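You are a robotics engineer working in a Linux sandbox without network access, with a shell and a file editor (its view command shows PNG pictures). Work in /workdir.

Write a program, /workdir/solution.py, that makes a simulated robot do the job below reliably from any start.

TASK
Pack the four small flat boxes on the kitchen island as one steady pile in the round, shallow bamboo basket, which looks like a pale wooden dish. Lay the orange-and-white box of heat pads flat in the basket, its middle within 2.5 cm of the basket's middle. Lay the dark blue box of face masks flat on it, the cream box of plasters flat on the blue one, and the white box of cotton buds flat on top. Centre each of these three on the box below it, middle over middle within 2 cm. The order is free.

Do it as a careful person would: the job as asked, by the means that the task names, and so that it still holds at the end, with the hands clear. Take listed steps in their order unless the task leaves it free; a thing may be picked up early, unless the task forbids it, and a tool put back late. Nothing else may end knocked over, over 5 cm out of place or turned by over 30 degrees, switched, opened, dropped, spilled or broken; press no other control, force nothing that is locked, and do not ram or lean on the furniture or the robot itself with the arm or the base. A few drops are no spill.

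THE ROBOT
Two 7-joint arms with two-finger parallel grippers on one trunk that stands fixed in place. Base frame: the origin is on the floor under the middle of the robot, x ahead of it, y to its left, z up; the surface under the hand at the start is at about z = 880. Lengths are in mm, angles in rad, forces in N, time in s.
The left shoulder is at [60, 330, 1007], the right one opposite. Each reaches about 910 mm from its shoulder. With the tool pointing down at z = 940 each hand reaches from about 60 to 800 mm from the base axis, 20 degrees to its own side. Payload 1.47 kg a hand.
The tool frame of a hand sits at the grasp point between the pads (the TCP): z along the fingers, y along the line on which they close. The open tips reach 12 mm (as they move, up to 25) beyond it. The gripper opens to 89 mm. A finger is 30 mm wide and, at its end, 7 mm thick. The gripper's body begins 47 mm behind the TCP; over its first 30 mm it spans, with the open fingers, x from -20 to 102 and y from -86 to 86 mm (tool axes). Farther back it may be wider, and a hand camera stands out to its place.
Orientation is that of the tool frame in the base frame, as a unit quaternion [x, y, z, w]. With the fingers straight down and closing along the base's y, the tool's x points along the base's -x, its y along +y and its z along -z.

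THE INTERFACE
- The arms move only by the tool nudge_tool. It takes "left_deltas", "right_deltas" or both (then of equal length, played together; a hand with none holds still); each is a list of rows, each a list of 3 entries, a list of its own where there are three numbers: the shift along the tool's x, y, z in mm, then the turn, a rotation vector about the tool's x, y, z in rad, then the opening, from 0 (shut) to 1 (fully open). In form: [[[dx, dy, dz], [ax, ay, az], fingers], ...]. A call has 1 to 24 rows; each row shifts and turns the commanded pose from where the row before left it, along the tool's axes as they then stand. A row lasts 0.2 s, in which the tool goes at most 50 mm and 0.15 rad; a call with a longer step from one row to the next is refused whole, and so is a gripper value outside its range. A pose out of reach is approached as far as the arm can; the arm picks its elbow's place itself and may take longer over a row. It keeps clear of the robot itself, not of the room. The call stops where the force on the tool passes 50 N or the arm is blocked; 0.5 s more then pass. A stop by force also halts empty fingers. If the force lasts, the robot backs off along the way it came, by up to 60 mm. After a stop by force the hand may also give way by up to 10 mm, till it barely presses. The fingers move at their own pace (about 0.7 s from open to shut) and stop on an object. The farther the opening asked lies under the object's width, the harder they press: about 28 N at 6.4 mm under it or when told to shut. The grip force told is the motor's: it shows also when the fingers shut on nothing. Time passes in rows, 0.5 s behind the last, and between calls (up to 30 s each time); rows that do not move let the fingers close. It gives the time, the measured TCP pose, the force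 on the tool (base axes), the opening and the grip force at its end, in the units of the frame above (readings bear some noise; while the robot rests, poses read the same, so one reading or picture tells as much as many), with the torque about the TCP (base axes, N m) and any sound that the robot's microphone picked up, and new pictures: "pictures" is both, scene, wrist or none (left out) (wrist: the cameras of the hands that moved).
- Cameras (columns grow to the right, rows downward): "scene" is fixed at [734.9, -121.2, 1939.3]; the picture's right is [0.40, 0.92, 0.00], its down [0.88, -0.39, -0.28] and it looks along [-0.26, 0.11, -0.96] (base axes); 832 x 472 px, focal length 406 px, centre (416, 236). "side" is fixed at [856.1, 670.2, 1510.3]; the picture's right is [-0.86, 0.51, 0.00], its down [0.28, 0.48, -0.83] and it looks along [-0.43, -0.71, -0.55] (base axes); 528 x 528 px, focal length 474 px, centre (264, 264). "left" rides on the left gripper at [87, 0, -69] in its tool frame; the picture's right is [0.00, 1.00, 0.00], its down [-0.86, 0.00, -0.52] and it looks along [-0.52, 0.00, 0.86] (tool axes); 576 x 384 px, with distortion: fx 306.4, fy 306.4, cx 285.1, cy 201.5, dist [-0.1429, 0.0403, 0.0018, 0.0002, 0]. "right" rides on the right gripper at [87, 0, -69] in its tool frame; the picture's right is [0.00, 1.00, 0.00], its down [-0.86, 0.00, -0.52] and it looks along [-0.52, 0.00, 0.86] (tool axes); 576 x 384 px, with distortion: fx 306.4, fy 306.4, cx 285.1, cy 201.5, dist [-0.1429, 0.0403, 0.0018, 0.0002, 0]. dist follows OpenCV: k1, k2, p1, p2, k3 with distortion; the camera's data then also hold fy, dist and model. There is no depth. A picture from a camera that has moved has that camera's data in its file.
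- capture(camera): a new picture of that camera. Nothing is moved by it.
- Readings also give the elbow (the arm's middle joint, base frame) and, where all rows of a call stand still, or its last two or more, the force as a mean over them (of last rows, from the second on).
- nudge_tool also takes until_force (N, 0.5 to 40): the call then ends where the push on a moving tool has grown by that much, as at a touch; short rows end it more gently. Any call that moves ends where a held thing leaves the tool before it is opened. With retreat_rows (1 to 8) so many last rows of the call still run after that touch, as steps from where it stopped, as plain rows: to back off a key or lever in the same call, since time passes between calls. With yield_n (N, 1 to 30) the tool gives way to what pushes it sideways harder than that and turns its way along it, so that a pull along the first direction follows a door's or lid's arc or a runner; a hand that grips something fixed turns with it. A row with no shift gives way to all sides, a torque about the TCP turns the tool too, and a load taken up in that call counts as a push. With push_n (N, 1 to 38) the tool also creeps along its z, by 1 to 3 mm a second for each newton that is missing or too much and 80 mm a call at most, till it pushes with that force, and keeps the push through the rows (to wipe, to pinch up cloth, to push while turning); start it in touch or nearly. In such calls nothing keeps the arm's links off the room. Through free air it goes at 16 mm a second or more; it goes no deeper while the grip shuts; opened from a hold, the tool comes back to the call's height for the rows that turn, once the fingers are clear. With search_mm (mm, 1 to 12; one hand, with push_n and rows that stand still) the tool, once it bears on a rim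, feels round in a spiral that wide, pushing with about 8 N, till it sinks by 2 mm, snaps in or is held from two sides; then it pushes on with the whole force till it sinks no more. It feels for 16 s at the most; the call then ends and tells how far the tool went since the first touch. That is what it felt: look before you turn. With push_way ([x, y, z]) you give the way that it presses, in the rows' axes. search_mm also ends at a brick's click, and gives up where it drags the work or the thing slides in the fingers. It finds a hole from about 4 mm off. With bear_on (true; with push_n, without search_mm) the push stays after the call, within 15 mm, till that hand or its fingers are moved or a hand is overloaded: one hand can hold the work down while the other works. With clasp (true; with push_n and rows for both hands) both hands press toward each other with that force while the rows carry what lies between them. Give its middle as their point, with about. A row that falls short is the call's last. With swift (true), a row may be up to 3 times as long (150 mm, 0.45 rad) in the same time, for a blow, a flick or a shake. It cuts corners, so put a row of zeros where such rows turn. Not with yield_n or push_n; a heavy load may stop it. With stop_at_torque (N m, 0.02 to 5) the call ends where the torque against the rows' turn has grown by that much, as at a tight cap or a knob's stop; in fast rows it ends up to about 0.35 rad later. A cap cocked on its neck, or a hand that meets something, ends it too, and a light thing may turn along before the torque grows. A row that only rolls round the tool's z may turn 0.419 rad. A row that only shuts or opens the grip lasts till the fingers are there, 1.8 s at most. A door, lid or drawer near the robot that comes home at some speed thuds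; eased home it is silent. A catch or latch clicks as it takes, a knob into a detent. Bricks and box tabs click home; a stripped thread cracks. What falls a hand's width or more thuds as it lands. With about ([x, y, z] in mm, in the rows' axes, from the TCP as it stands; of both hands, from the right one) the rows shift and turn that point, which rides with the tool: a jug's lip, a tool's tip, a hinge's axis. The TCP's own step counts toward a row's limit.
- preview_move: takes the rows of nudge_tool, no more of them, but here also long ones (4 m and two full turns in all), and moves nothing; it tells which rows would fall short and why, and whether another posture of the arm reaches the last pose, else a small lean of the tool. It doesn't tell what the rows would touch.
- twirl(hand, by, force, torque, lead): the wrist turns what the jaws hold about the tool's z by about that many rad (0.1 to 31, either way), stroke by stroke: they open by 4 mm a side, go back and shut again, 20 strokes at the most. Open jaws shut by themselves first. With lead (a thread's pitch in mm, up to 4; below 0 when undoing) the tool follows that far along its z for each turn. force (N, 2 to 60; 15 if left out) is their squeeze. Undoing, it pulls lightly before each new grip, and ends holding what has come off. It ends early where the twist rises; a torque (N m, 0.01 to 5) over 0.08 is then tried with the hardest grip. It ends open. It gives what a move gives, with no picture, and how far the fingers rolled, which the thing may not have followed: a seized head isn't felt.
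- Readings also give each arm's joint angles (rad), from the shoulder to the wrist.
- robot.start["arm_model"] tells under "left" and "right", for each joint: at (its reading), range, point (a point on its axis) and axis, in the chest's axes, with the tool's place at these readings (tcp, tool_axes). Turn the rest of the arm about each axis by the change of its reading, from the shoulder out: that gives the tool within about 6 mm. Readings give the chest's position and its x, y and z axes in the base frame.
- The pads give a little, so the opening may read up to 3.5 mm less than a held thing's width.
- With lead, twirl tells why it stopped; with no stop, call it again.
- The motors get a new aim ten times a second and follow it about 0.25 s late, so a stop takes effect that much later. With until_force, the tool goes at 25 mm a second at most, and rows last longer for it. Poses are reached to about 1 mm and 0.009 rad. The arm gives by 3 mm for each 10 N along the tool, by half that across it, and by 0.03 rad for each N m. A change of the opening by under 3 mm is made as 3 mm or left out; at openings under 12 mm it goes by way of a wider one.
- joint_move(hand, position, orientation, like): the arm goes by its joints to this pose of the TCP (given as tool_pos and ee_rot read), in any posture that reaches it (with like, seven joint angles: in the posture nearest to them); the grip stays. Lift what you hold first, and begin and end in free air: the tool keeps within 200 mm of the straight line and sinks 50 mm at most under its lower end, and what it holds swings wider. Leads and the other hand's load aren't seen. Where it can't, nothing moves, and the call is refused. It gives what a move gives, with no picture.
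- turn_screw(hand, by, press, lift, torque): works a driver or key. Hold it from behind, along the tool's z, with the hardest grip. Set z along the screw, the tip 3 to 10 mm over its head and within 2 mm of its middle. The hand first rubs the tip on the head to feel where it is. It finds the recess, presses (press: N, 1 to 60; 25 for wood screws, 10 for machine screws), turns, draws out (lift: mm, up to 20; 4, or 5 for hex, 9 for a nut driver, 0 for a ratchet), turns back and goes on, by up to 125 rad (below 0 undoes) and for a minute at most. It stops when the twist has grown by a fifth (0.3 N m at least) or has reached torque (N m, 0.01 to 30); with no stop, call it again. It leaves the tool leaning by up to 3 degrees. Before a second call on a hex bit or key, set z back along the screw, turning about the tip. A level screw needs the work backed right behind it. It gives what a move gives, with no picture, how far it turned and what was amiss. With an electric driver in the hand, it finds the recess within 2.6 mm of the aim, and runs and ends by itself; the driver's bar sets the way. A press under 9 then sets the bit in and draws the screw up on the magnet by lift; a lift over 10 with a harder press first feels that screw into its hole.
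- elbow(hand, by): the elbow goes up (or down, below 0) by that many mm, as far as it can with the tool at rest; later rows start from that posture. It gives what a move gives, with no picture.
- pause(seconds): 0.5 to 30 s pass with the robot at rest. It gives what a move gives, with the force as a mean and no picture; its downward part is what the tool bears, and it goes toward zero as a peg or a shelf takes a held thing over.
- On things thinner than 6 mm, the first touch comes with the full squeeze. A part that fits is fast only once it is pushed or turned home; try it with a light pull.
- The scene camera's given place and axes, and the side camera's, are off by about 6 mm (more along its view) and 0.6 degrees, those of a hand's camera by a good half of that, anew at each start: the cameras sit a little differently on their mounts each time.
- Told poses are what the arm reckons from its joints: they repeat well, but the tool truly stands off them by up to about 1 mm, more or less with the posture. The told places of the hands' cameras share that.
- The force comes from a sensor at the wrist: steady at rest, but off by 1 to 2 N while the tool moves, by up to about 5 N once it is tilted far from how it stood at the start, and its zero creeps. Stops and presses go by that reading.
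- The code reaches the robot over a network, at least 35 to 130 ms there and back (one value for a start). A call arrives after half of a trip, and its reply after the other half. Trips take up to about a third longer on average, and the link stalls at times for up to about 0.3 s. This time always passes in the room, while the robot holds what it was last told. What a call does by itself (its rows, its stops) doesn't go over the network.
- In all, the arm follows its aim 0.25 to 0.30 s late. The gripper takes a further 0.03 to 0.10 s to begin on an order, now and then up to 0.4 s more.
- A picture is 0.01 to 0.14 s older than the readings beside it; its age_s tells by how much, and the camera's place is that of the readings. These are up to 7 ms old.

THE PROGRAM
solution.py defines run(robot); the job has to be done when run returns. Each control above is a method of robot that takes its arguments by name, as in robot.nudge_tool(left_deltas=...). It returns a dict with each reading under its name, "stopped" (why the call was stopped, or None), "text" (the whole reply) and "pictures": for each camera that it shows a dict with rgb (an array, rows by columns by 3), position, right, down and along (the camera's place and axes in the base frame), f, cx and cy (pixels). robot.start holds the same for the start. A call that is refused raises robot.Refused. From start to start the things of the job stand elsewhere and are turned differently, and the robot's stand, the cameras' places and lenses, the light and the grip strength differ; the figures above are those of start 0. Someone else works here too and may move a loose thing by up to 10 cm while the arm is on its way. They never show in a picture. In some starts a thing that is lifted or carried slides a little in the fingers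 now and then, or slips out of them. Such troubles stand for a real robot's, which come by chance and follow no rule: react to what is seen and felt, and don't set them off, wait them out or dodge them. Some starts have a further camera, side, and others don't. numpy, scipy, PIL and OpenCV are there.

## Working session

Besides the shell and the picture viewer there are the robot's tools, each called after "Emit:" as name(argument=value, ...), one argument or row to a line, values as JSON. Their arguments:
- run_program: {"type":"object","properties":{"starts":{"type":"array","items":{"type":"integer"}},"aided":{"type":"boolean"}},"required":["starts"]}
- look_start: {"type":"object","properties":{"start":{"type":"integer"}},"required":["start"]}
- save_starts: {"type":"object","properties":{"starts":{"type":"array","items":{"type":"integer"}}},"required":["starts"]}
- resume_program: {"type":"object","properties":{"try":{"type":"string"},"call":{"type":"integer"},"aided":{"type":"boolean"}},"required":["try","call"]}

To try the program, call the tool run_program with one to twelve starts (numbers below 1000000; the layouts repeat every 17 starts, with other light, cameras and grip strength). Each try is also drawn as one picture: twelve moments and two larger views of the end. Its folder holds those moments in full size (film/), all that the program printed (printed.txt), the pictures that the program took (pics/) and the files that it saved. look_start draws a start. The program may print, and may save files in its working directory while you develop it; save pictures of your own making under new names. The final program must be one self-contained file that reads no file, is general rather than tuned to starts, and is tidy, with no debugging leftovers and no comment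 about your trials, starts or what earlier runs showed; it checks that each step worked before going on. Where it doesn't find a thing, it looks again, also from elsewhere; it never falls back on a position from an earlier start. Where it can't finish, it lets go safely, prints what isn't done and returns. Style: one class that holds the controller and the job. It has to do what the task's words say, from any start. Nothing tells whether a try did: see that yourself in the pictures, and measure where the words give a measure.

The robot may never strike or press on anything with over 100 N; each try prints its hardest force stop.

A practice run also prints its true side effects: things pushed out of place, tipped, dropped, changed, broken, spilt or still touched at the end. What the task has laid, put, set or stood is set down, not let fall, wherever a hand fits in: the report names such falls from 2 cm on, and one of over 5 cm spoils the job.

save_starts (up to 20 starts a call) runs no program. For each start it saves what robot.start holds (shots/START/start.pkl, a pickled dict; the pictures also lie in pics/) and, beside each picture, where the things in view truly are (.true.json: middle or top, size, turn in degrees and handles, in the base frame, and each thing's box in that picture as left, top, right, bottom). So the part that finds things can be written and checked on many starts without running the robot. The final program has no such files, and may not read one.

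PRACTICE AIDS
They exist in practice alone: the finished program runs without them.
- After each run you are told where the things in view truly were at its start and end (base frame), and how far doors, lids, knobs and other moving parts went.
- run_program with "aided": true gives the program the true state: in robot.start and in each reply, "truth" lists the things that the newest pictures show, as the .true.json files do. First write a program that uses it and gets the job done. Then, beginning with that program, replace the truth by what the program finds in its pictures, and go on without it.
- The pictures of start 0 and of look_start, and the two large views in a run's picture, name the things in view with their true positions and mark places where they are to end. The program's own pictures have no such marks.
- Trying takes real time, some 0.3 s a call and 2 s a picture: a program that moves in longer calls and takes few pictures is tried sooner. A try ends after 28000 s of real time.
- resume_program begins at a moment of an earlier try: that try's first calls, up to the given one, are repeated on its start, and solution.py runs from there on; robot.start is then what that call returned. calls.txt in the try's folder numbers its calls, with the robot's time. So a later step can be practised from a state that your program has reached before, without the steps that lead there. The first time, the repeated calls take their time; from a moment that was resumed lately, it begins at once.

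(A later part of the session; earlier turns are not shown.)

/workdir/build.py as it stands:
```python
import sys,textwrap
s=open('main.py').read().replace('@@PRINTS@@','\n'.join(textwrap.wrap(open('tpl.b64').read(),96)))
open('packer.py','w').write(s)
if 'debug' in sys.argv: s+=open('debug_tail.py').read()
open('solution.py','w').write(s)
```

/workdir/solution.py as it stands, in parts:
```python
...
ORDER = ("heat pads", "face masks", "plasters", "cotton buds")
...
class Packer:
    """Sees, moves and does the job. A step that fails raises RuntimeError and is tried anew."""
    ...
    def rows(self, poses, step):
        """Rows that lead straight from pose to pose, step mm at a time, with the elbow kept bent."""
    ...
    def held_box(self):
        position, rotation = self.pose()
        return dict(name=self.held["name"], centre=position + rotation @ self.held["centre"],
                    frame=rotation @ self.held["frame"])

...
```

Emit:
run_program(
  starts=[45,32,46,31,33,34,35,36,37,38,39,40],
)

```text
start 45: the program ran to its end; ended at 138 s after 85 calls; force stops 0; side effects: none; picture: runs/015_start45/film.png
truly, at the start (base frame, mm): heat pads box middle [265.0, 151.0, 894.0], turned 135.0 degrees; fruit basket top [569.0, 40.0, 885.0], turned -44.0 degrees; face masks box middle [412.0, 155.0, 894.0], turned 135.0 degrees; plasters box middle [694.0, -67.0, 894.0], turned 135.0 degrees; cotton buds box middle [815.0, -249.0, 894.0], turned 135.0 degrees; bamboo basket middle [569.0, 40.0, 904.0], turned -44.0 degrees; mandarin peel middle [565.0, 325.0, 884.0], turned 135.0 degrees; carrot top middle [619.0, 272.0, 894.0], turned 175.0 degrees; utensil top drawer middle [481.0, 71.0, 748.0], slid to 0.0 (shut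 0.0, open 276.0); cabbage core middle [671.0, 220.0, 896.0], turned -145.0 degrees
truly, at the end (base frame, mm): heat pads box middle [571.0, 40.0, 899.0], turned 135.0 degrees; fruit basket top [569.0, 40.0, 885.0], turned -44.0 degrees; face masks box middle [574.0, 41.0, 927.0], turned 134.0 degrees; plasters box middle [575.0, 43.0, 955.0], turned 134.0 degrees; cotton buds box middle [575.0, 42.0, 983.0], turned 134.0 degrees; mandarin peel middle [565.0, 325.0, 884.0], turned 135.0 degrees; carrot top middle [619.0, 272.0, 894.0], turned 175.0 degrees
truly, parts that move: utensil top drawer slides from 0 (shut) to 276 (open) mm: 0 at the start, 0 to 0 on the way, 0 at the end; utensil second drawer slides from 0 (shut) to 276 (open) mm: 0 at the start, 0 to 0 on the way, 0 at the end; seasoning top drawer slides from 0 (shut) to 276 (open) mm: 0 at the start, 0 to 0 on the way, 0 at the end; vacuum keeper lid turns from 0 (shut) to 100 (open) degrees: -0 at the start, -0 to -0 on the way, -0 at the end
Done: the four boxes are piled in the basket.

start 32: the program ran to its end; ended at 148 s after 92 calls; force stops 0; side effects: none; picture: runs/015_start32/film.png
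truly, at the start (base frame, mm): heat pads box middle [370.0, 175.0, 894.0], turned 135.0 degrees; fruit basket top [587.0, 64.0, 885.0], turned 135.0 degrees; face masks box middle [464.0, 348.0, 894.0], turned 135.0 degrees; plasters box middle [861.0, -153.0, 894.0], turned 135.0 degrees; cotton buds box middle [748.0, -225.0, 894.0], turned 135.0 degrees; bamboo basket middle [587.0, 64.0, 904.0], turned 135.0 degrees; mandarin peel middle [565.0, 325.0, 884.0], turned 135.0 degrees; carrot top middle [619.0, 272.0, 894.0], turned 175.0 degrees
truly, at the end (base frame, mm): heat pads box middle [590.0, 66.0, 899.0], turned 135.0 degrees; fruit basket top [587.0, 64.0, 885.0], turned 135.0 degrees; face masks box middle [591.0, 66.0, 927.0], turned 135.0 degrees; plasters box middle [591.0, 67.0, 955.0], turned 135.0 degrees; cotton buds box middle [593.0, 67.0, 983.0], turned 135.0 degrees; mandarin peel middle [565.0, 325.0, 884.0], turned 135.0 degrees; carrot top middle [619.0, 272.0, 894.0], turned 175.0 degrees
truly, parts that move: utensil top drawer slides from 0 (shut) to 276 (open) mm: 0 at the start, 0 to 0 on the way, 0 at the end; utensil second drawer slides from 0 (shut) to 276 (open) mm: 0 at the start, 0 to 0 on the way, 0 at the end; vacuum keeper lid turns from 0 (shut) to 100 (open) degrees: -0 at the start, -0 to -0 on the way, -0 at the end; seasoning top drawer slides from 0 (shut) to 276 (open) mm: 0 at the start, 0 to 0 on the way, 0 at the end
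Trying again: the heat pads slipped out of the fingers.
Done: the four boxes are piled in the basket.

start 46: the program ran to its end; ended at 129 s after 79 calls; force stops 0; side effects: none; picture: runs/015_start46/film.png
truly, at the start (base frame, mm): heat pads box middle [289.0, 49.0, 894.0], turned 135.0 degrees; fruit basket top [516.0, -24.0, 885.0], turned 48.0 degrees; face masks box middle [390.0, 158.0, 894.0], turned 135.0 degrees; plasters box middle [841.0, -204.0, 894.0], turned 135.0 degrees; cotton buds box middle [664.0, -165.0, 894.0], turned 135.0 degrees; bamboo basket middle [516.0, -24.0, 904.0], turned 48.0 degrees; mandarin peel middle [530.0, 290.0, 884.0], turned 135.0 degrees; carrot top middle [583.0, 237.0, 894.0], turned 175.0 degrees; cabbage core middle [635.0, 185.0, 896.0], turned -145.0 degrees
truly, at the end (base frame, mm): heat pads box middle [515.0, -24.0, 899.0], turned 135.0 degrees; fruit basket top [516.0, -24.0, 885.0], turned 48.0 degrees; face masks box middle [518.0, -22.0, 927.0], turned 135.0 degrees; plasters box middle [518.0, -19.0, 955.0], turned 135.0 degrees; cotton buds box middle [518.0, -17.0, 983.0], turned 135.0 degrees; mandarin peel middle [530.0, 290.0, 884.0], turned 135.0 degrees; carrot top middle [583.0, 237.0, 894.0], turned 175.0 degrees; sesame pot middle [672.0, 481.0, 908.0], turned 135.0 degrees
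truly, parts that move: utensil top drawer slides from 0 (shut) to 276 (open) mm: 0 at the start, 0 to 0 on the way, 0 at the end; utensil second drawer slides from 0 (shut) to 276 (open) mm: 0 at the start, 0 to 0 on the way, 0 at the end; seasoning top drawer slides from 0 (shut) to 276 (open) mm: 0 at the start, 0 to 0 on the way, 0 at the end; vacuum keeper lid turns from 0 (shut) to 100 (open) degrees: -0 at the start, -0 to -0 on the way, -0 at the end; vacuum pump slides from 0 (shut) to 34 (open) mm: -0 at the start, -0 to -0 on the way, -0 at the end; release valve button slides from 0 (shut) to 3 (open) mm: -0 at the start, -0 to -0 on the way, -0 at the end
Done: the four boxes are piled in the basket.

start 31: the program ran to its end; ended at 127 s after 79 calls; force stops 0; side effects: none; picture: runs/015_start31/film.png
truly, at the start (base frame, mm): heat pads box middle [264.0, 82.0, 894.0], turned 135.0 degrees; fruit basket top [505.0, -25.0, 885.0], turned -47.0 degrees; face masks box middle [363.0, 151.0, 894.0], turned 135.0 degrees; plasters box middle [810.0, -197.0, 894.0], turned 135.0 degrees; cotton buds box middle [639.0, -305.0, 894.0], turned 135.0 degrees; bamboo basket middle [505.0, -25.0, 904.0], turned -47.0 degrees; mandarin peel middle [530.0, 290.0, 884.0], turned 135.0 degrees; carrot top middle [583.0, 237.0, 894.0], turned 175.0 degrees; cabbage core middle [635.0, 185.0, 896.0], turned -145.0 degrees
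truly, at the end (base frame, mm): heat pads box middle [507.0, -23.0, 899.0], turned 135.0 degrees; fruit basket top [505.0, -25.0, 885.0], turned -47.0 degrees; face masks box middle [508.0, -22.0, 927.0], turned 135.0 degrees; plasters box middle [509.0, -22.0, 955.0], turned 134.0 degrees; cotton buds box middle [510.0, -21.0, 983.0], turned 134.0 degrees; mandarin peel middle [530.0, 290.0, 884.0], turned 135.0 degrees; carrot top middle [583.0, 237.0, 894.0], turned 175.0 degrees; sesame pot middle [672.0, 481.0, 908.0], turned 135.0 degrees
truly, parts that move: utensil top drawer slides from 0 (shut) to 276 (open) mm: 0 at the start, 0 to 0 on the way, 0 at the end; utensil second drawer slides from 0 (shut) to 276 (open) mm: 0 at the start, 0 to 0 on the way, 0 at the end; seasoning top drawer slides from 0 (shut) to 276 (open) mm: 0 at the start, 0 to 0 on the way, 0 at the end; vacuum pump slides from 0 (shut) to 34 (open) mm: -0 at the start, -0 to -0 on the way, -0 at the end; vacuum keeper lid turns from 0 (shut) to 100 (open) degrees: -0 at the start, -0 to -0 on the way, -0 at the end; release valve button slides from 0 (shut) to 3 (open) mm: -0 at the start, -0 to -0 on the way, -0 at the end
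Done: the four boxes are piled in the basket.

start 33: the program ran to its end; ended at 123 s after 79 calls; force stops 0; side effects: none; picture: runs/015_start33/film.png
truly, at the start (base frame, mm): heat pads box middle [258.0, 81.0, 894.0], turned 135.0 degrees; fruit basket top [452.0, -15.0, 885.0], turned 50.0 degrees; face masks box middle [354.0, 305.0, 894.0], turned 135.0 degrees; plasters box middle [631.0, -80.0, 894.0], turned 135.0 degrees; cotton buds box middle [676.0, -199.0, 894.0], turned 135.0 degrees; bamboo basket middle [452.0, -15.0, 904.0], turned 50.0 degrees; mandarin peel middle [495.0, 325.0, 884.0], turned 135.0 degrees; carrot top middle [548.0, 272.0, 894.0], turned 175.0 degrees; cabbage core middle [600.0, 220.0, 896.0], turned -145.0 degrees; wooden pestle middle [672.0, 219.0, 891.0], turned 143.0 degrees
truly, at the end (base frame, mm): heat pads box middle [454.0, -16.0, 899.0], turned 135.0 degrees; fruit basket top [452.0, -15.0, 885.0], turned 50.0 degrees; face masks box middle [455.0, -15.0, 927.0], turned 135.0 degrees; plasters box middle [456.0, -13.0, 955.0], turned 135.0 degrees; cotton buds box middle [458.0, -12.0, 983.0], turned 135.0 degrees; mandarin peel middle [495.0, 325.0, 884.0], turned 135.0 degrees; carrot top middle [548.0, 272.0, 894.0], turned 175.0 degrees; sesame pot middle [636.0, 516.0, 908.0], turned 135.0 degrees
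truly, parts that move: utensil top drawer slides from 0 (shut) to 276 (open) mm: 0 at the start, 0 to 0 on the way, 0 at the end; seasoning top drawer slides from 0 (shut) to 276 (open) mm: 0 at the start, 0 to 0 on the way, 0 at the end
Done: the four boxes are piled in the basket.

start 34: the program ran to its end; ended at 140 s after 86 calls; force stops 0; side effects: none; picture: runs/015_start34/film.png
truly, at the start (base frame, mm): heat pads box middle [426.0, 231.0, 894.0], turned 135.0 degrees; fruit basket top [587.0, -7.0, 885.0], turned 135.0 degrees; face masks box middle [315.0, 124.0, 894.0], turned 135.0 degrees; plasters box middle [745.0, -121.0, 894.0], turned 135.0 degrees; cotton buds box middle [754.0, -346.0, 894.0], turned 135.0 degrees; mandarin peel middle [565.0, 255.0, 884.0], turned 135.0 degrees; carrot top middle [619.0, 202.0, 894.0], turned 175.0 degrees; bamboo basket middle [587.0, -7.0, 904.0], turned 135.0 degrees; cabbage core middle [671.0, 149.0, 896.0], turned -145.0 degrees; utensil top drawer middle [481.0, 0.0, 748.0], slid to 0.0 (shut 0.0, open 276.0); wooden pestle middle [742.0, 148.0, 891.0], turned 143.0 degrees
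truly, at the end (base frame, mm): heat pads box middle [589.0, -8.0, 899.0], turned 137.0 degrees; fruit basket top [587.0, -7.0, 885.0], turned 135.0 degrees; face masks box middle [590.0, -6.0, 927.0], turned 137.0 degrees; plasters box middle [591.0, -3.0, 955.0], turned 137.0 degrees; cotton buds box middle [592.0, -1.0, 983.0], turned 137.0 degrees; mandarin peel middle [565.0, 255.0, 884.0], turned 135.0 degrees
truly, parts that move: utensil top drawer slides from 0 (shut) to 276 (open) mm: 0 at the start, 0 to 0 on the way, 0 at the end; utensil second drawer slides from 0 (shut) to 276 (open) mm: 0 at the start, 0 to 0 on the way, 0 at the end; seasoning top drawer slides from 0 (shut) to 276 (open) mm: 0 at the start, 0 to 0 on the way, 0 at the end; vacuum keeper lid turns from 0 (shut) to 100 (open) degrees: -0 at the start, -0 to -0 on the way, -0 at the end
Done: the four boxes are piled in the basket.

start 35: the program ran to its end; ended at 130 s after 79 calls; force stops 0; side effects: none; picture: runs/015_start35/film.png
truly, at the start (base frame, mm): heat pads box middle [284.0, 123.0, 894.0], turned 135.0 degrees; fruit basket top [489.0, -32.0, 885.0], turned -137.0 degrees; face masks box middle [405.0, 163.0, 894.0], turned 135.0 degrees; plasters box middle [748.0, -158.0, 894.0], turned 135.0 degrees; cotton buds box middle [702.0, -299.0, 894.0], turned 135.0 degrees; bamboo basket middle [489.0, -32.0, 904.0], turned -137.0 degrees; mandarin peel middle [530.0, 290.0, 884.0], turned 135.0 degrees; carrot top middle [583.0, 237.0, 894.0], turned 175.0 degrees; cabbage core middle [635.0, 185.0, 896.0], turned -145.0 degrees; utensil top drawer middle [446.0, 35.0, 748.0], slid to 0.0 (shut 0.0, open 276.0); wooden pestle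 middle [707.0, 184.0, 891.0], turned 143.0 degrees
truly, at the end (base frame, mm): heat pads box middle [491.0, -32.0, 899.0], turned 135.0 degrees; fruit basket top [489.0, -32.0, 885.0], turned -137.0 degrees; face masks box middle [492.0, -31.0, 927.0], turned 135.0 degrees; plasters box middle [493.0, -29.0, 955.0], turned 134.0 degrees; cotton buds box middle [495.0, -27.0, 983.0], turned 134.0 degrees; mandarin peel middle [530.0, 290.0, 884.0], turned 135.0 degrees; carrot top middle [583.0, 237.0, 894.0], turned 175.0 degrees
truly, parts that move: utensil top drawer slides from 0 (shut) to 276 (open) mm: 0 at the start, 0 to 0 on the way, 0 at the end; utensil second drawer slides from 0 (shut) to 276 (open) mm: 0 at the start, 0 to 0 on the way, 0 at the end; seasoning top drawer slides from 0 (shut) to 276 (open) mm: 0 at the start, 0 to 0 on the way, 0 at the end; vacuum keeper lid turns from 0 (shut) to 100 (open) degrees: -0 at the start, -0 to -0 on the way, -0 at the end
Done: the four boxes are piled in the basket.

start 36: the program ran to its end; ended at 123 s after 78 calls; force stops 0; side effects: none; picture: runs/015_start36/film.png
truly, at the start (base frame, mm): heat pads box middle [290.0, 115.0, 894.0], turned 135.0 degrees; fruit basket top [552.0, 28.0, 885.0], turned 135.0 degrees; face masks box middle [421.0, 185.0, 894.0], turned 135.0 degrees; plasters box middle [772.0, -276.0, 894.0], turned 135.0 degrees; cotton buds box middle [701.0, -86.0, 894.0], turned 135.0 degrees; bamboo basket middle [552.0, 28.0, 904.0], turned 135.0 degrees; mandarin peel middle [530.0, 290.0, 884.0], turned 135.0 degrees; carrot top middle [583.0, 237.0, 894.0], turned 175.0 degrees; cabbage core middle [635.0, 185.0, 896.0], turned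 -145.0 degrees; utensil top drawer middle [446.0, 35.0, 748.0], slid to 0.0 (shut 0.0, open 276.0); wooden pestle middle [707.0, 184.0, 891.0], turned 143.0 degrees
truly, at the end (base frame, mm): heat pads box middle [552.0, 30.0, 899.0], turned 135.0 degrees; fruit basket top [552.0, 28.0, 885.0], turned 135.0 degrees; face masks box middle [552.0, 31.0, 927.0], turned 135.0 degrees; plasters box middle [552.0, 33.0, 955.0], turned 134.0 degrees; cotton buds box middle [554.0, 35.0, 983.0], turned 134.0 degrees; mandarin peel middle [530.0, 290.0, 884.0], turned 135.0 degrees; carrot top middle [583.0, 237.0, 894.0], turned 175.0 degrees; sesame pot middle [672.0, 481.0, 908.0], turned 135.0 degrees
truly, parts that move: utensil top drawer slides from 0 (shut) to 276 (open) mm: 0 at the start, 0 to 0 on the way, 0 at the end; utensil second drawer slides from 0 (shut) to 276 (open) mm: 0 at the start, 0 to 0 on the way, 0 at the end; vacuum keeper lid turns from 0 (shut) to 100 (open) degrees: -0 at the start, -0 to -0 on the way, -0 at the end; seasoning top drawer slides from 0 (shut) to 276 (open) mm: 0 at the start, 0 to 0 on the way, 0 at the end
Done: the four boxes are piled in the basket.

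start 37: the program ran to its end; ended at 133 s after 83 calls; force stops 0; side effects: none; picture: runs/015_start37/film.png
truly, at the start (base frame, mm): heat pads box middle [311.0, 119.0, 894.0], turned 135.0 degrees; fruit basket top [523.0, -6.0, 885.0], turned 133.0 degrees; face masks box middle [469.0, 190.0, 894.0], turned 135.0 degrees; plasters box middle [698.0, -315.0, 894.0], turned 135.0 degrees; cotton buds box middle [651.0, -222.0, 894.0], turned 135.0 degrees; bamboo basket middle [523.0, -6.0, 904.0], turned 133.0 degrees; mandarin peel middle [530.0, 290.0, 884.0], turned 135.0 degrees; carrot top middle [583.0, 237.0, 894.0], turned 175.0 degrees; cabbage core middle [635.0, 185.0, 896.0], turned -145.0 degrees; utensil top drawer middle [446.0, 35.0, 748.0], slid to 0.0 (shut 0.0, open 276.0); wooden pestle middle [707.0, 184.0, 891.0], turned 143.0 degrees; radish grating dish middle [742.0, 57.0, 892.0], turned 135.0 degrees; ridged mortar middle [714.0, 332.0, 911.0], turned 135.0 degrees
truly, at the end (base frame, mm): heat pads box middle [525.0, -7.0, 899.0], turned 135.0 degrees; fruit basket top [523.0, -6.0, 885.0], turned 133.0 degrees; face masks box middle [525.0, -5.0, 927.0], turned 135.0 degrees; plasters box middle [527.0, -5.0, 955.0], turned 135.0 degrees; cotton buds box middle [529.0, -5.0, 983.0], turned 135.0 degrees; mandarin peel middle [530.0, 290.0, 884.0], turned 135.0 degrees; carrot top middle [583.0, 237.0, 894.0], turned 175.0 degrees; sesame pot middle [672.0, 481.0, 908.0], turned 135.0 degrees
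truly, parts that move: utensil top drawer slides from 0 (shut) to 276 (open) mm: 0 at the start, 0 to 0 on the way, 0 at the end; seasoning top drawer slides from 0 (shut) to 276 (open) mm: 0 at the start, 0 to 0 on the way, 0 at the end
Done: the four boxes are piled in the basket.

start 38: the program ran to its end; ended at 130 s after 82 calls; force stops 0; side effects: none; picture: runs/015_start38/film.png
truly, at the start (base frame, mm): heat pads box middle [341.0, 79.0, 894.0], turned 135.0 degrees; fruit basket top [538.0, -101.0, 885.0], turned -66.0 degrees; face masks box middle [441.0, 151.0, 894.0], turned 135.0 degrees; plasters box middle [793.0, -157.0, 894.0], turned 135.0 degrees; cotton buds box middle [677.0, -331.0, 894.0], turned 135.0 degrees; bamboo basket middle [538.0, -101.0, 904.0], turned -66.0 degrees; mandarin peel middle [565.0, 255.0, 884.0], turned 135.0 degrees; carrot top middle [619.0, 202.0, 894.0], turned 175.0 degrees; cabbage core middle [671.0, 149.0, 896.0], turned -145.0 degrees; utensil top drawer middle [481.0, 0.0, 748.0], slid to 0.0 (shut 0.0, open 276.0)
truly, at the end (base frame, mm): heat pads box middle [541.0, -101.0, 899.0], turned 135.0 degrees; fruit basket top [538.0, -101.0, 885.0], turned -66.0 degrees; face masks box middle [542.0, -100.0, 927.0], turned 134.0 degrees; plasters box middle [542.0, -100.0, 955.0], turned 134.0 degrees; cotton buds box middle [544.0, -98.0, 983.0], turned 134.0 degrees; mandarin peel middle [565.0, 255.0, 884.0], turned 135.0 degrees
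truly, parts that move: utensil top drawer slides from 0 (shut) to 276 (open) mm: 0 at the start, 0 to 0 on the way, 0 at the end; seasoning top drawer slides from 0 (shut) to 276 (open) mm: 0 at the start, 0 to 0 on the way, 0 at the end
Done: the four boxes are piled in the basket.

start 39: the program ran to its end; ended at 122 s after 78 calls; force stops 0; side effects: none; picture: runs/015_start39/film.png
truly, at the start (base frame, mm): heat pads box middle [275.0, 138.0, 894.0], turned 135.0 degrees; fruit basket top [546.0, 41.0, 885.0], turned 40.0 degrees; face masks box middle [349.0, 81.0, 894.0], turned 135.0 degrees; plasters box middle [770.0, -90.0, 894.0], turned 135.0 degrees; cotton buds box middle [693.0, -185.0, 894.0], turned 135.0 degrees; bamboo basket middle [546.0, 41.0, 904.0], turned 40.0 degrees; mandarin peel middle [565.0, 325.0, 884.0], turned 135.0 degrees; carrot top middle [619.0, 272.0, 894.0], turned 175.0 degrees; cabbage core middle [671.0, 220.0, 896.0], turned -145.0 degrees
truly, at the end (base frame, mm): heat pads box middle [548.0, 41.0, 899.0], turned 135.0 degrees; fruit basket top [546.0, 41.0, 885.0], turned 40.0 degrees; face masks box middle [550.0, 41.0, 927.0], turned 135.0 degrees; plasters box middle [551.0, 40.0, 955.0], turned 134.0 degrees; cotton buds box middle [552.0, 41.0, 983.0], turned 134.0 degrees; mandarin peel middle [565.0, 325.0, 884.0], turned 135.0 degrees; carrot top middle [619.0, 272.0, 894.0], turned 175.0 degrees
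truly, parts that move: utensil top drawer slides from 0 (shut) to 276 (open) mm: 0 at the start, 0 to 0 on the way, 0 at the end; utensil second drawer slides from 0 (shut) to 276 (open) mm: 0 at the start, 0 to 0 on the way, 0 at the end; seasoning top drawer slides from 0 (shut) to 276 (open) mm: 0 at the start, 0 to 0 on the way, 0 at the end
Done: the four boxes are piled in the basket.

start 40: the program ran to its end; ended at 126 s after 83 calls; force stops 0; side effects: none; picture: runs/015_start40/film.png
truly, at the start (base frame, mm): heat pads box middle [339.0, 153.0, 894.0], turned 135.0 degrees; fruit basket top [540.0, -53.0, 885.0], turned -135.0 degrees; face masks box middle [485.0, 199.0, 894.0], turned 135.0 degrees; plasters box middle [755.0, -236.0, 894.0], turned 135.0 degrees; cotton buds box middle [595.0, -245.0, 894.0], turned 135.0 degrees; bamboo basket middle [540.0, -53.0, 904.0], turned -135.0 degrees; mandarin peel middle [565.0, 255.0, 884.0], turned 135.0 degrees; carrot top middle [619.0, 202.0, 894.0], turned 175.0 degrees; utensil top drawer middle [481.0, 0.0, 748.0], slid to 0.0 (shut 0.0, open 276.0); cabbage core middle [671.0, 149.0, 896.0], turned -145.0 degrees
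truly, at the end (base frame, mm): heat pads box middle [541.0, -53.0, 899.0], turned 135.0 degrees; fruit basket top [540.0, -53.0, 885.0], turned -135.0 degrees; face masks box middle [542.0, -53.0, 927.0], turned 134.0 degrees; plasters box middle [544.0, -52.0, 955.0], turned 133.0 degrees; cotton buds box middle [546.0, -52.0, 983.0], turned 133.0 degrees; mandarin peel middle [565.0, 255.0, 884.0], turned 135.0 degrees
truly, parts that move: utensil top drawer slides from 0 (shut) to 276 (open) mm: 0 at the start, 0 to 0 on the way, 0 at the end; utensil second drawer slides from 0 (shut) to 276 (open) mm: 0 at the start, 0 to 0 on the way, 0 at the end; seasoning top drawer slides from 0 (shut) to 276 (open) mm: 0 at the start, 0 to 0 on the way, 0 at the end; vacuum keeper lid turns from 0 (shut) to 100 (open) degrees: -0 at the start, -0 to -0 on the way, -0 at the end
Done: the four boxes are piled in the basket.
```

```bash
cd /workdir && python3 events.py 015; sed -n 1,40p runs/015_start32/trace.txt | cut -c1-220; cat runs/015_start32/calls.txt | sed -n 8,24p
```

```text
015_start31 heat(-1.6,9.4,1) face(-0.8,8.4,1) plas(-5.9,11.8,25) cott(-2.8,8.6,1) left 9.8,9.7,10.1,9.9 | 
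015_start32 heat(-0.7,9.3,1) face(-0.3,8.4,0) plas(-12.3,14.2,39) cott(-3.8,16.5,7) left 12.0,10.0,8.7,9.0 | ERR@16:'the heat pads slipped out of the fingers')
015_start33 heat(-1.6,10.2,1) face(-0.7,11.6,1) plas(-1.6,8.8,1) cott(-1.1,14.5,1) left 9.6,9.9,9.6,9.2 | 
015_start34 heat(-0.6,6.4,1) face(-1.7,8.8,1) plas(-6.9,16.8,12) cott(-4.0,12.6,10) left 12.1,10.0,8.0,8.6 | MISS:heat@12
015_start35 heat(-2.2,10.3,1) face(-1.1,8.4,1) plas(-2.9,9.7,10) cott(-1.5,8.0,1) left 9.0,10.3,10.0,10.1 | 
015_start36 heat(-2.2,8.5,2) face(-2.5,10.0,1) plas(-3.8,12.5,13) cott(-3.9,12.4,7) left 9.5,9.7,9.5,8.2 | 
015_start37 heat(-0.4,8.2,1) face(-1.2,7.9,1) plas(-2.2,10.4,7) cott(-0.1,8.8,1) left 10.6,10.4,9.9,9.7 | MISS:plasters@47
015_start38 heat(-3.0,10.4,1) face(-2.0,8.9,0) plas(-7.1,15.2,21) cott(-1.6,8.5,1) left 11.9,12.9,9.9,10.5 | 
015_start39 heat(-1.6,8.4,1) face(-0.4,7.8,0) plas(-6.9,13.7,23) cott(-1.8,9.2,1) left 9.7,10.3,8.8,9.8 | 
015_start40 heat(-2.7,15.2,1) face(-2.2,10.3,1) plas(-2.2,10.7,10) cott(-0.7,8.6,1) left 8.2,12.4,9.3,10.2 | MISS:face@29
015_start45 heat(-2.1,9.2,0) face(-1.1,16.3,1) plas(-2.4,13.5,8) cott(-7.8,19.1,23) left 8.6,13.6,10.2,9.4 | slide:True
015_start46 heat(-1.5,15.6,1) face(-2.1,8.7,0) plas(-10.4,15.1,34) cott(-2.5,9.9,2) left 9.6,9.6,9.7,9.0 | 
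5 13.9 find_basket (view, [560.0, 0.0, 908.0], (440, 520)) -> [595.0, 70.0, 924.0] 
5 13.9 find_box (view, heat pads, [560.0, 0.0, 908.0], (440, 520)) -> <heat pads [379.8, 180.2, 894.0] h45 l0.0 s0.94> 
5 13.9 find_box (view, face masks, [560.0, 0.0, 908.0], (440, 520)) -> <face masks [473.6, 352.1, 894.0] h44 l0.0 s0.94> 
5 13.9 find_box (view, plasters, [560.0, 0.0, 908.0], (440, 520)) -> <plasters [865.1, -148.0, 894.0] h45 l0.0 s0.93> 
5 13.9 find_box (view, cotton buds, [560.0, 0.0, 908.0], (440, 520)) -> <cotton buds [753.3, -218.2, 894.0] h45 l0.0 s0.92> 
8 21.4 find_basket (view, [595.0, 70.0, 924.0], (120, 120)) -> [587.5, 62.5, 924.0] 
8 21.4 inspect () -> None 
8 21.4 recover () -> None 
8 21.4 sweep (heat pads) -> None 
8 21.4 choose_hand (<heat pads [379.8, 180.2, 894.0] h45 l0.0 s0.94>) -> (left, R(h45 l0), R(h0 l0)) 
10 23.5 find_box (view, heat pads, [379.8, 180.2, 908.0], (130, 130)) -> <heat pads [369.7, 173.8, 894.0] h45 l0.0 s0.96> 
10 23.5 choose_hand (<heat pads [369.7, 173.8, 894.0] h45 l0.0 s0.96>) -> (left, R(h45 l0), R(h0 l0)) 
   plan (7.0, [369.7, 173.8, 901.7], 84.0)
12 25.3 find_box (view, heat pads, [369.7, 173.8, 908.0], (25, 25)) -> <heat pads [369.3, 173.6, 894.0] h45 l0.0 s0.97> 
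13 28.5 feel (([369.3, 173.6, 901.7], R(h45 l0)), 6, 3) -> 0.8 [0.0, -0.1, 0.0] None
14 28.5 still_there (view, <heat pads [369.3, 173.6, 894.0] h45 l0.0 s0.97>) -> True 
14 28.5 reach_round (<heat pads [369.7, 173.8, 894.0] h45 l0.0 s0.96>, R(h45 l0), R(h0 l0)) -> True 
15 30.3 pick (heat pads) -> None 
16 32.1 see_support (R(h45 l0)) RAISED RuntimeError('the heat pads slipped out of the fingers')
16 32.1 lay_on_pile () RAISED RuntimeError('the heat pads slipped out of the fingers')
19 36.2 find_basket (view, [560.0, 0.0, 908.0], (440, 520)) -> [595.0, 70.0, 924.0] 
19 36.2 find_box (view, heat pads, [560.0, 0.0, 908.0], (440, 520)) -> <heat pads [383.5, 176.8, 894.0] h45 l0.0 s0.94> 
19 36.2 find_box (view, face masks, [560.0, 0.0, 908.0], (440, 520)) -> <face masks [473.6, 352.1, 894.0] h44 l0.0 s0.94> 
19 36.2 find_box (view, plasters, [560.0, 0.0, 908.0], (440, 520)) -> <plasters [865.1, -148.0, 894.0] h45 l0.0 s0.93> 
19 36.2 find_box (view, cotton buds, [560.0, 0.0, 908.0], (440, 520)) -> <cotton buds [753.3, -218.2, 894.0] h45 l0.0 s0.92> 
21 42.5 find_basket (view, [587.5, 62.5, 924.0], (120, 120)) -> [587.5, 64.0, 924.0] 
21 42.5 inspect () -> None 
21 42.5 recover () -> None 
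21 42.5 sweep (heat pads) -> None 
21 42.5 choose_hand (<heat pads [383.5, 176.8, 894.0] h45 l0.0 s0.94>) -> (left, R(h45 l0), R(h0 l0)) 
23 44.6 find_box (view, heat pads, [383.5, 176.8, 908.0], (130, 130)) -> <heat pads [373.4, 170.9, 894.0] h45 l0.0 s0.96> 
23 44.6 choose_hand (<heat pads [373.4, 170.9, 894.0] h45 l0.0 s0.96>) -> (left, R(h45 l0), R(h0 l0)) 
   plan (7.0, [373.4, 170.9, 901.7], 84.0)
25 46.6 find_box (view, heat pads, [373.4, 170.9, 908.0], (25, 25)) -> <heat pads [372.9, 170.7, 894.0] h45 l0.0 s0.97> 
26 49.7 feel (([372.9, 170.7, 901.7], R(h45 l0)), 6, 3) -> 0.9 [0.3, -0.4, 0.2] None
27 49.7 still_there (view, <heat pads [372.9, 170.7, 894.0] h45 l0.0 s0.97>) -> True 
27 49.7 reach_round (<heat pads [373.4, 170.9, 894.0] h45 l0.0 s0.96>, R(h45 l0), R(h0 l0)) -> True 
28 51.6 pick (heat pads) -> None 
30 55.4 look_past_box () -> view <heat pads [-0.8, -0.2, 8.8] h0 l0.6 s0.00>
30 55.4 find_basket (view, [587.5, 64.0, 924.0], (5, 5)) -> [587.5, 64.0, 924.0] 
8 21.4 s capture
9 23.5 s nudge_tool
10 23.6 s capture
11 25.3 s nudge_tool
12 25.4 s capture
13 28.5 s nudge_tool
14 28.5 s capture
15 30.3 s nudge_tool
16 32.1 s nudge_tool
17 33.1 s nudge_tool
18 36.2 s nudge_tool
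19 36.3 s capture
20 42.5 s nudge_tool
21 42.6 s capture
22 44.6 s nudge_tool
23 44.7 s capture
24 46.6 s nudge_tool
```

```bash
cd /workdir && cat > inject_tail.py <<'E'


_run = run
def run(robot):
    import os, re
    m = re.search(r'start(\d+)', os.getcwd())
    seed = int(m.group(1)) if m else int(abs(sum(robot.start['left_tool_pos'])) * 10 + robot.start['pictures']['scene']['position'][0] * 10)
    rng = np.random.default_rng(seed)
    k = int(rng.integers(4)); phase = int(rng.choice([0, 0, 0, 1])); frac = rng.uniform(0.35, 1.0)
    state = dict(n=0, done=False, P=None)
    init = Packer.__init__
    def new_init(self, r): init(self, r); state['P'] = self
    Packer.__init__ = new_init
    class Inj:
        Refused = robot.Refused
        start = robot.start
        def __getattr__(s, name):
            f = getattr(robot, name)
            if name != 'nudge_tool': return f
            def call(**kw):
                P = state['P']
                if not state['done'] and P.held and P.held['name'] == ORDER[k]:
                    if state['n'] == phase:
                        state['done'] = True
                        key = P.hand + '_deltas'; rows = kw[key]; cut = max(1, int(len(rows) * frac)); z = [0, 0, 0]
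                        P.readings = f(**dict(kw, **{key: rows[:cut] + [[z, z, rows[0][2]]]}))
                        b = P.held_box()
                        f(pictures='none', **{key: [[z, z, 78 / 88.7]]})
                        r = f(pictures='none', **{key: [[z, z, 78 / 88.7]] * 2 + [[z, z, rows[0][2]]]})
                        print('INJECT', ORDER[k], 'phase', phase, 'from basket', np.round(b['centre'] - P.basket).tolist(), 'width', r[P.hand + '_width'], 'seed', seed)
                        return r
                    state['n'] += 1
                return f(**kw)
            return call
    _run(Inj())
E
python3 build.py debug && cat inject_tail.py >> solution.py
```

```text
(no output)
```

Emit:
run_program(
  starts=[1,2,3,4,5,6,7,8],
  aided=true,
)

```text
start 1: the program ran to its end; ended at 151 s after 93 calls; force stops 0; side effects: none; picture: runs/016_start1/film.png
truly, at the start (base frame, mm): heat pads box middle [284.0, 123.0, 894.0], turned 135.0 degrees; fruit basket top [489.0, -32.0, 885.0], turned -137.0 degrees; face masks box middle [405.0, 163.0, 894.0], turned 135.0 degrees; plasters box middle [748.0, -158.0, 894.0], turned 135.0 degrees; cotton buds box middle [702.0, -299.0, 894.0], turned 135.0 degrees; bamboo basket middle [489.0, -32.0, 904.0], turned -137.0 degrees; mandarin peel middle [530.0, 290.0, 884.0], turned 135.0 degrees; carrot top middle [583.0, 237.0, 894.0], turned 175.0 degrees; cabbage core middle [635.0, 185.0, 896.0], turned -145.0 degrees; utensil top drawer middle [446.0, 35.0, 748.0], slid to 0.0 (shut 0.0, open 276.0); wooden pestle middle [707.0, 184.0, 891.0], turned 143.0 degrees
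truly, at the end (base frame, mm): heat pads box middle [490.0, -30.0, 899.0], turned 135.0 degrees; fruit basket top [489.0, -32.0, 885.0], turned -137.0 degrees; face masks box middle [491.0, -28.0, 927.0], turned 135.0 degrees; plasters box middle [491.0, -25.0, 955.0], turned 135.0 degrees; cotton buds box middle [492.0, -23.0, 983.0], turned 135.0 degrees; mandarin peel middle [530.0, 290.0, 884.0], turned 135.0 degrees; carrot top middle [583.0, 237.0, 894.0], turned 175.0 degrees; sesame pot middle [672.0, 481.0, 908.0], turned 135.0 degrees
truly, parts that move: utensil top drawer slides from 0 (shut) to 276 (open) mm: 0 at the start, 0 to 0 on the way, 0 at the end; utensil second drawer slides from 0 (shut) to 276 (open) mm: 0 at the start, 0 to 0 on the way, 0 at the end; seasoning top drawer slides from 0 (shut) to 276 (open) mm: 0 at the start, 0 to 0 on the way, 0 at the end; vacuum keeper lid turns from 0 (shut) to 100 (open) degrees: -0 at the start, -0 to -0 on the way, -0 at the end
INJECT face masks phase 0 from basket [-44.0, -45.0, 43.0] width 62.0 seed 1
Trying again: the face masks slipped out of the fingers.
Done: the four boxes are piled in the basket.

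start 2: the program ran to its end; ended at 1118 s after 313 calls; force stops 0; side effects: cotton buds boxs was dropped, not set down; picture: runs/016_start2/film.png
truly, at the start (base frame, mm): heat pads box middle [290.0, 115.0, 894.0], turned 135.0 degrees; fruit basket top [552.0, 28.0, 885.0], turned 135.0 degrees; face masks box middle [421.0, 185.0, 894.0], turned 135.0 degrees; plasters box middle [772.0, -276.0, 894.0], turned 135.0 degrees; cotton buds box middle [701.0, -86.0, 894.0], turned 135.0 degrees; bamboo basket middle [552.0, 28.0, 904.0], turned 135.0 degrees; mandarin peel middle [530.0, 290.0, 884.0], turned 135.0 degrees; carrot top middle [583.0, 237.0, 894.0], turned 175.0 degrees; cabbage core middle [635.0, 185.0, 896.0], turned -145.0 degrees; utensil top drawer middle [446.0, 35.0, 748.0], slid to 0.0 (shut 0.0, open 276.0); wooden pestle middle [707.0, 184.0, 891.0], turned 143.0 degrees
truly, at the end (base frame, mm): heat pads box middle [553.0, 28.0, 899.0], turned 135.0 degrees; fruit basket top [552.0, 28.0, 885.0], turned 135.0 degrees; face masks box middle [554.0, 28.0, 927.0], turned 135.0 degrees; plasters box middle [556.0, 31.0, 955.0], turned 135.0 degrees; cotton buds box middle [702.0, -120.0, 894.0], turned -40.0 degrees; mandarin peel middle [530.0, 290.0, 884.0], turned 135.0 degrees; carrot top middle [583.0, 237.0, 894.0], turned 175.0 degrees; sesame pot middle [672.0, 481.0, 908.0], turned 135.0 degrees
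truly, parts that move: utensil top drawer slides from 0 (shut) to 276 (open) mm: 0 at the start, 0 to 0 on the way, 0 at the end; utensil second drawer slides from 0 (shut) to 276 (open) mm: 0 at the start, 0 to 0 on the way, 0 at the end; vacuum keeper lid turns from 0 (shut) to 100 (open) degrees: -0 at the start, -0 to -0 on the way, -0 at the end; seasoning top drawer slides from 0 (shut) to 276 (open) mm: 0 at the start, 0 to 0 on the way, 0 at the end; seasoning middle drawer slides from 0 (shut) to 276 (open) mm: 0 at the start, 0 to 0 on the way, 0 at the end
INJECT cotton buds phase 0 from basket [85.0, -90.0, 84.0] width 61.4 seed 2
Trying again: the cotton buds slipped out of the fingers.
Trying again: the cotton buds aren't where they were.
Trying again: the cotton buds aren't found.
Trying again: the cotton buds aren't found.
Trying again: the cotton buds aren't found.
Trying again: the cotton buds aren't found.
Trying again: the cotton buds aren't found.
Trying again: the cotton buds aren't found.
Trying again: the cotton buds aren't found.
Trying again: the cotton buds aren't found.
Trying again: the cotton buds aren't found.
Trying again: the cotton buds aren't found.
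Trying again: the cotton buds aren't found.
Not done: cotton buds

start 3: the program ran to its end; ended at 165 s after 98 calls; force stops 0; side effects: none; picture: runs/016_start3/film.png
truly, at the start (base frame, mm): heat pads box middle [311.0, 119.0, 894.0], turned 135.0 degrees; fruit basket top [523.0, -6.0, 885.0], turned 133.0 degrees; face masks box middle [469.0, 190.0, 894.0], turned 135.0 degrees; plasters box middle [698.0, -315.0, 894.0], turned 135.0 degrees; cotton buds box middle [651.0, -222.0, 894.0], turned 135.0 degrees; bamboo basket middle [523.0, -6.0, 904.0], turned 133.0 degrees; carrot top middle [583.0, 237.0, 894.0], turned 175.0 degrees; mandarin peel middle [530.0, 290.0, 884.0], turned 135.0 degrees; cabbage core middle [635.0, 185.0, 896.0], turned -145.0 degrees
truly, at the end (base frame, mm): heat pads box middle [527.0, -7.0, 899.0], turned 136.0 degrees; fruit basket top [523.0, -6.0, 885.0], turned 133.0 degrees; face masks box middle [529.0, -6.0, 927.0], turned 136.0 degrees; plasters box middle [531.0, -2.0, 955.0], turned 136.0 degrees; cotton buds box middle [533.0, -2.0, 983.0], turned 136.0 degrees; mandarin peel middle [530.0, 290.0, 884.0], turned 135.0 degrees; carrot top middle [583.0, 237.0, 894.0], turned 175.0 degrees; sesame pot middle [672.0, 481.0, 908.0], turned 135.0 degrees
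truly, parts that move: utensil top drawer slides from 0 (shut) to 276 (open) mm: 0 at the start, 0 to 0 on the way, 0 at the end; utensil second drawer slides from 0 (shut) to 276 (open) mm: 0 at the start, 0 to 0 on the way, 0 at the end; seasoning top drawer slides from 0 (shut) to 276 (open) mm: 0 at the start, 0 to 0 on the way, 0 at the end; release valve button slides from 0 (shut) to 3 (open) mm: -0 at the start, -0 to -0 on the way, -0 at the end; vacuum keeper lid turns from 0 (shut) to 100 (open) degrees: -0 at the start, -0 to -0 on the way, -0 at the end; vacuum pump slides from 0 (shut) to 34 (open) mm: -0 at the start, -0 to -0 on the way, -0 at the end
INJECT cotton buds phase 0 from basket [77.0, -163.0, 84.0] width 62.1 seed 3
Trying again: the cotton buds slipped out of the fingers.
Done: the four boxes are piled in the basket.

start 4: the program ran to its end; ended at 154 s after 94 calls; force stops 0; side effects: none; picture: runs/016_start4/film.png
truly, at the start (base frame, mm): heat pads box middle [341.0, 79.0, 894.0], turned 135.0 degrees; fruit basket top [538.0, -101.0, 885.0], turned -66.0 degrees; face masks box middle [441.0, 151.0, 894.0], turned 135.0 degrees; plasters box middle [793.0, -157.0, 894.0], turned 135.0 degrees; cotton buds box middle [677.0, -331.0, 894.0], turned 135.0 degrees; bamboo basket middle [538.0, -101.0, 904.0], turned -66.0 degrees; mandarin peel middle [565.0, 255.0, 884.0], turned 135.0 degrees; carrot top middle [619.0, 202.0, 894.0], turned 175.0 degrees; cabbage core middle [671.0, 149.0, 896.0], turned -145.0 degrees
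truly, at the end (base frame, mm): heat pads box middle [540.0, -99.0, 899.0], turned 135.0 degrees; fruit basket top [538.0, -101.0, 885.0], turned -66.0 degrees; face masks box middle [542.0, -97.0, 927.0], turned 136.0 degrees; plasters box middle [543.0, -93.0, 955.0], turned 135.0 degrees; cotton buds box middle [545.0, -91.0, 983.0], turned 135.0 degrees; mandarin peel middle [565.0, 255.0, 884.0], turned 135.0 degrees
truly, parts that move: utensil top drawer slides from 0 (shut) to 276 (open) mm: 0 at the start, 0 to 0 on the way, 0 at the end; seasoning top drawer slides from 0 (shut) to 276 (open) mm: 0 at the start, 0 to 0 on the way, 0 at the end
INJECT plasters phase 1 from basket [4.0, 6.0, 57.0] width 62.6 seed 4
Trying again: the plasters slipped out of the fingers.
Done: the four boxes are piled in the basket.

start 5: the program ran to its end; ended at 158 s after 96 calls; force stops 0; side effects: none; picture: runs/016_start5/film.png
truly, at the start (base frame, mm): heat pads box middle [275.0, 138.0, 894.0], turned 135.0 degrees; fruit basket top [546.0, 41.0, 885.0], turned 40.0 degrees; face masks box middle [349.0, 81.0, 894.0], turned 135.0 degrees; plasters box middle [770.0, -90.0, 894.0], turned 135.0 degrees; cotton buds box middle [693.0, -185.0, 894.0], turned 135.0 degrees; bamboo basket middle [546.0, 41.0, 904.0], turned 40.0 degrees; mandarin peel middle [565.0, 325.0, 884.0], turned 135.0 degrees; carrot top middle [619.0, 272.0, 894.0], turned 175.0 degrees; cabbage core middle [671.0, 220.0, 896.0], turned -145.0 degrees; utensil top drawer middle [481.0, 71.0, 748.0], slid to 0.0 (shut 0.0, open 276.0)
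truly, at the end (base frame, mm): heat pads box middle [547.0, 42.0, 899.0], turned 135.0 degrees; fruit basket top [546.0, 41.0, 885.0], turned 40.0 degrees; face masks box middle [548.0, 43.0, 927.0], turned 134.0 degrees; plasters box middle [549.0, 45.0, 955.0], turned 135.0 degrees; cotton buds box middle [551.0, 47.0, 983.0], turned 135.0 degrees; mandarin peel middle [565.0, 325.0, 884.0], turned 135.0 degrees; carrot top middle [619.0, 272.0, 894.0], turned 175.0 degrees
truly, parts that move: utensil top drawer slides from 0 (shut) to 276 (open) mm: 0 at the start, 0 to 0 on the way, 0 at the end; utensil second drawer slides from 0 (shut) to 276 (open) mm: 0 at the start, 0 to 0 on the way, 0 at the end; seasoning top drawer slides from 0 (shut) to 276 (open) mm: 0 at the start, 0 to 0 on the way, 0 at the end
INJECT plasters phase 1 from basket [2.0, 5.0, 57.0] width 62.5 seed 5
Trying again: the plasters slipped out of the fingers.
Done: the four boxes are piled in the basket.

start 6: the program ran to its end; ended at 1255 s after 461 calls; force stops 0; side effects: face masks boxs doesn't lie flat; picture: runs/016_start6/film.png
truly, at the start (base frame, mm): heat pads box middle [339.0, 153.0, 894.0], turned 135.0 degrees; fruit basket top [540.0, -53.0, 885.0], turned -135.0 degrees; face masks box middle [485.0, 199.0, 894.0], turned 135.0 degrees; plasters box middle [755.0, -236.0, 894.0], turned 135.0 degrees; cotton buds box middle [595.0, -245.0, 894.0], turned 135.0 degrees; bamboo basket middle [540.0, -53.0, 904.0], turned -135.0 degrees; mandarin peel middle [565.0, 255.0, 884.0], turned 135.0 degrees; carrot top middle [619.0, 202.0, 894.0], turned 175.0 degrees; cabbage core middle [671.0, 149.0, 896.0], turned -145.0 degrees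; utensil top drawer middle [481.0, 0.0, 748.0], slid to 0.0 (shut 0.0, open 276.0); wooden pestle middle [742.0, 148.0, 891.0], turned 143.0 degrees
truly, at the end (base frame, mm): heat pads box middle [541.0, -53.0, 899.0], turned 135.0 degrees; fruit basket top [540.0, -53.0, 885.0], turned -135.0 degrees; face masks box middle [479.0, 79.0, 915.0], turned 133.0 degrees; plasters box middle [755.0, -236.0, 894.0], turned 135.0 degrees; cotton buds box middle [595.0, -245.0, 894.0], turned 135.0 degrees; mandarin peel middle [565.0, 255.0, 884.0], turned 135.0 degrees
truly, parts that move: utensil top drawer slides from 0 (shut) to 276 (open) mm: 0 at the start, 0 to 0 on the way, 0 at the end
INJECT face masks phase 0 from basket [-52.0, 121.0, 45.0] width 61.6 seed 6
Trying again: the face masks slipped out of the fingers.
Trying again: the fingers can't get round the face masks.
Trying again: the fingers can't get round the face masks.
Trying again: the fingers can't get round the face masks.
Trying again: the fingers can't get round the face masks.
Trying again: the fingers can't get round the face masks.
Trying again: the fingers can't get round the face masks.
Trying again: the fingers can't get round the face masks.
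Trying again: the fingers can't get round the face masks.
Trying again: the fingers can't get round the face masks.
Trying again: the fingers can't get round the face masks.
Trying again: the fingers can't get round the face masks.
Trying again: the fingers can't get round the face masks.
Trying again: the fingers can't get round the face masks.
Trying again: the fingers can't get round the face masks.
Not done: face masks, plasters, cotton buds

start 7: the program ran to its end; ended at 1138 s after 333 calls; force stops 0; side effects: cotton buds boxs on the floor; cotton buds boxs was dropped, not set down; picture: runs/016_start7/film.png
truly, at the start (base frame, mm): heat pads box middle [334.0, 71.0, 894.0], turned 135.0 degrees; fruit basket top [534.0, -74.0, 885.0], turned 140.0 degrees; face masks box middle [400.0, 165.0, 894.0], turned 135.0 degrees; plasters box middle [637.0, -233.0, 894.0], turned 135.0 degrees; cotton buds box middle [723.0, -281.0, 894.0], turned 135.0 degrees; bamboo basket middle [534.0, -74.0, 904.0], turned 140.0 degrees; mandarin peel middle [565.0, 255.0, 884.0], turned 135.0 degrees; carrot top middle [619.0, 202.0, 894.0], turned 175.0 degrees; cabbage core middle [671.0, 149.0, 896.0], turned -145.0 degrees; utensil top drawer middle [481.0, 0.0, 748.0], slid to 0.0 (shut 0.0, open 276.0); wooden pestle middle [742.0, 148.0, 891.0], turned 143.0 degrees
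truly, at the end (base frame, mm): heat pads box middle [533.0, -76.0, 899.0], turned 135.0 degrees; face masks box middle [534.0, -77.0, 927.0], turned 135.0 degrees; plasters box middle [536.0, -74.0, 955.0], turned 135.0 degrees; cotton buds box middle [135.0, -491.0, 14.0], turned -140.0 degrees; mandarin peel middle [565.0, 255.0, 884.0], turned 135.0 degrees
truly, parts that move: utensil top drawer slides from 0 (shut) to 276 (open) mm: 0 at the start, 0 to 0 on the way, 0 at the end; utensil second drawer slides from 0 (shut) to 276 (open) mm: 0 at the start, 0 to 0 on the way, 0 at the end; seasoning top drawer slides from 0 (shut) to 276 (open) mm: 0 at the start, 0 to 0 on the way, 0 at the end; seasoning middle drawer slides from 0 (shut) to 276 (open) mm: 0 at the start, 0 to 0 on the way, 0 at the end
INJECT cotton buds phase 0 from basket [-47.0, -47.0, 83.0] width 61.4 seed 7
Trying again: the cotton buds slipped out of the fingers.
Trying again: the cotton buds aren't where they were.
Trying again: the cotton buds aren't found.
Trying again: the cotton buds aren't found.
Trying again: the cotton buds aren't found.
Trying again: the cotton buds aren't found.
Trying again: the cotton buds aren't found.
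Trying again: the cotton buds aren't found.
Trying again: the cotton buds aren't found.
Trying again: the cotton buds aren't found.
Trying again: the cotton buds aren't found.
Trying again: the cotton buds aren't found.
Trying again: the cotton buds aren't found.
Not done: cotton buds

start 8: the program ran to its end; ended at 579 s after 409 calls; force stops 0; side effects: plasters boxs doesn't lie flat; picture: runs/016_start8/film.png
truly, at the start (base frame, mm): heat pads box middle [376.0, 98.0, 894.0], turned 135.0 degrees; fruit basket top [552.0, 28.0, 885.0], turned 135.0 degrees; face masks box middle [421.0, 212.0, 894.0], turned 135.0 degrees; plasters box middle [640.0, -261.0, 894.0], turned 135.0 degrees; cotton buds box middle [789.0, -274.0, 894.0], turned 135.0 degrees; mandarin peel middle [530.0, 290.0, 884.0], turned 135.0 degrees; bamboo basket middle [552.0, 28.0, 904.0], turned 135.0 degrees; carrot top middle [583.0, 237.0, 894.0], turned 175.0 degrees; cabbage core middle [635.0, 185.0, 896.0], turned -145.0 degrees; utensil top drawer middle [446.0, 35.0, 748.0], slid to 0.0 (shut 0.0, open 276.0); wooden pestle middle [707.0, 184.0, 891.0], turned 143.0 degrees
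truly, at the end (base frame, mm): heat pads box middle [555.0, 29.0, 899.0], turned 136.0 degrees; fruit basket top [552.0, 28.0, 885.0], turned 135.0 degrees; face masks box middle [556.0, 32.0, 927.0], turned 136.0 degrees; plasters box middle [499.0, -19.0, 950.0], turned 137.0 degrees; cotton buds box middle [789.0, -274.0, 894.0], turned 135.0 degrees; mandarin peel middle [530.0, 290.0, 884.0], turned 135.0 degrees; carrot top middle [583.0, 237.0, 894.0], turned 175.0 degrees
truly, parts that move: utensil top drawer slides from 0 (shut) to 276 (open) mm: 0 at the start, 0 to 0 on the way, 0 at the end; utensil second drawer slides from 0 (shut) to 276 (open) mm: 0 at the start, 0 to 0 on the way, 0 at the end; seasoning top drawer slides from 0 (shut) to 276 (open) mm: 0 at the start, 0 to 0 on the way, 0 at the end; vacuum keeper lid turns from 0 (shut) to 100 (open) degrees: -0 at the start, -0 to -0 on the way, -0 at the end
INJECT plasters phase 0 from basket [-45.0, -41.0, 55.0] width 62.8 seed 8
Trying again: the plasters slipped out of the fingers.
Trying again: the fingers can't get round the plasters.
Trying again: the fingers can't get round the plasters.
Trying again: the fingers can't get round the plasters.
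Trying again: the fingers can't get round the plasters.
Trying again: the fingers can't get round the plasters.
Trying again: the fingers can't get round the plasters.
Trying again: the fingers can't get round the plasters.
Trying again: the fingers can't get round the plasters.
Trying again: the fingers can't get round the plasters.
Trying again: the fingers can't get round the plasters.
Trying again: the fingers can't get round the plasters.
Trying again: the fingers can't get round the plasters.
Trying again: the fingers can't get round the plasters.
Not done: plasters, cotton buds
```

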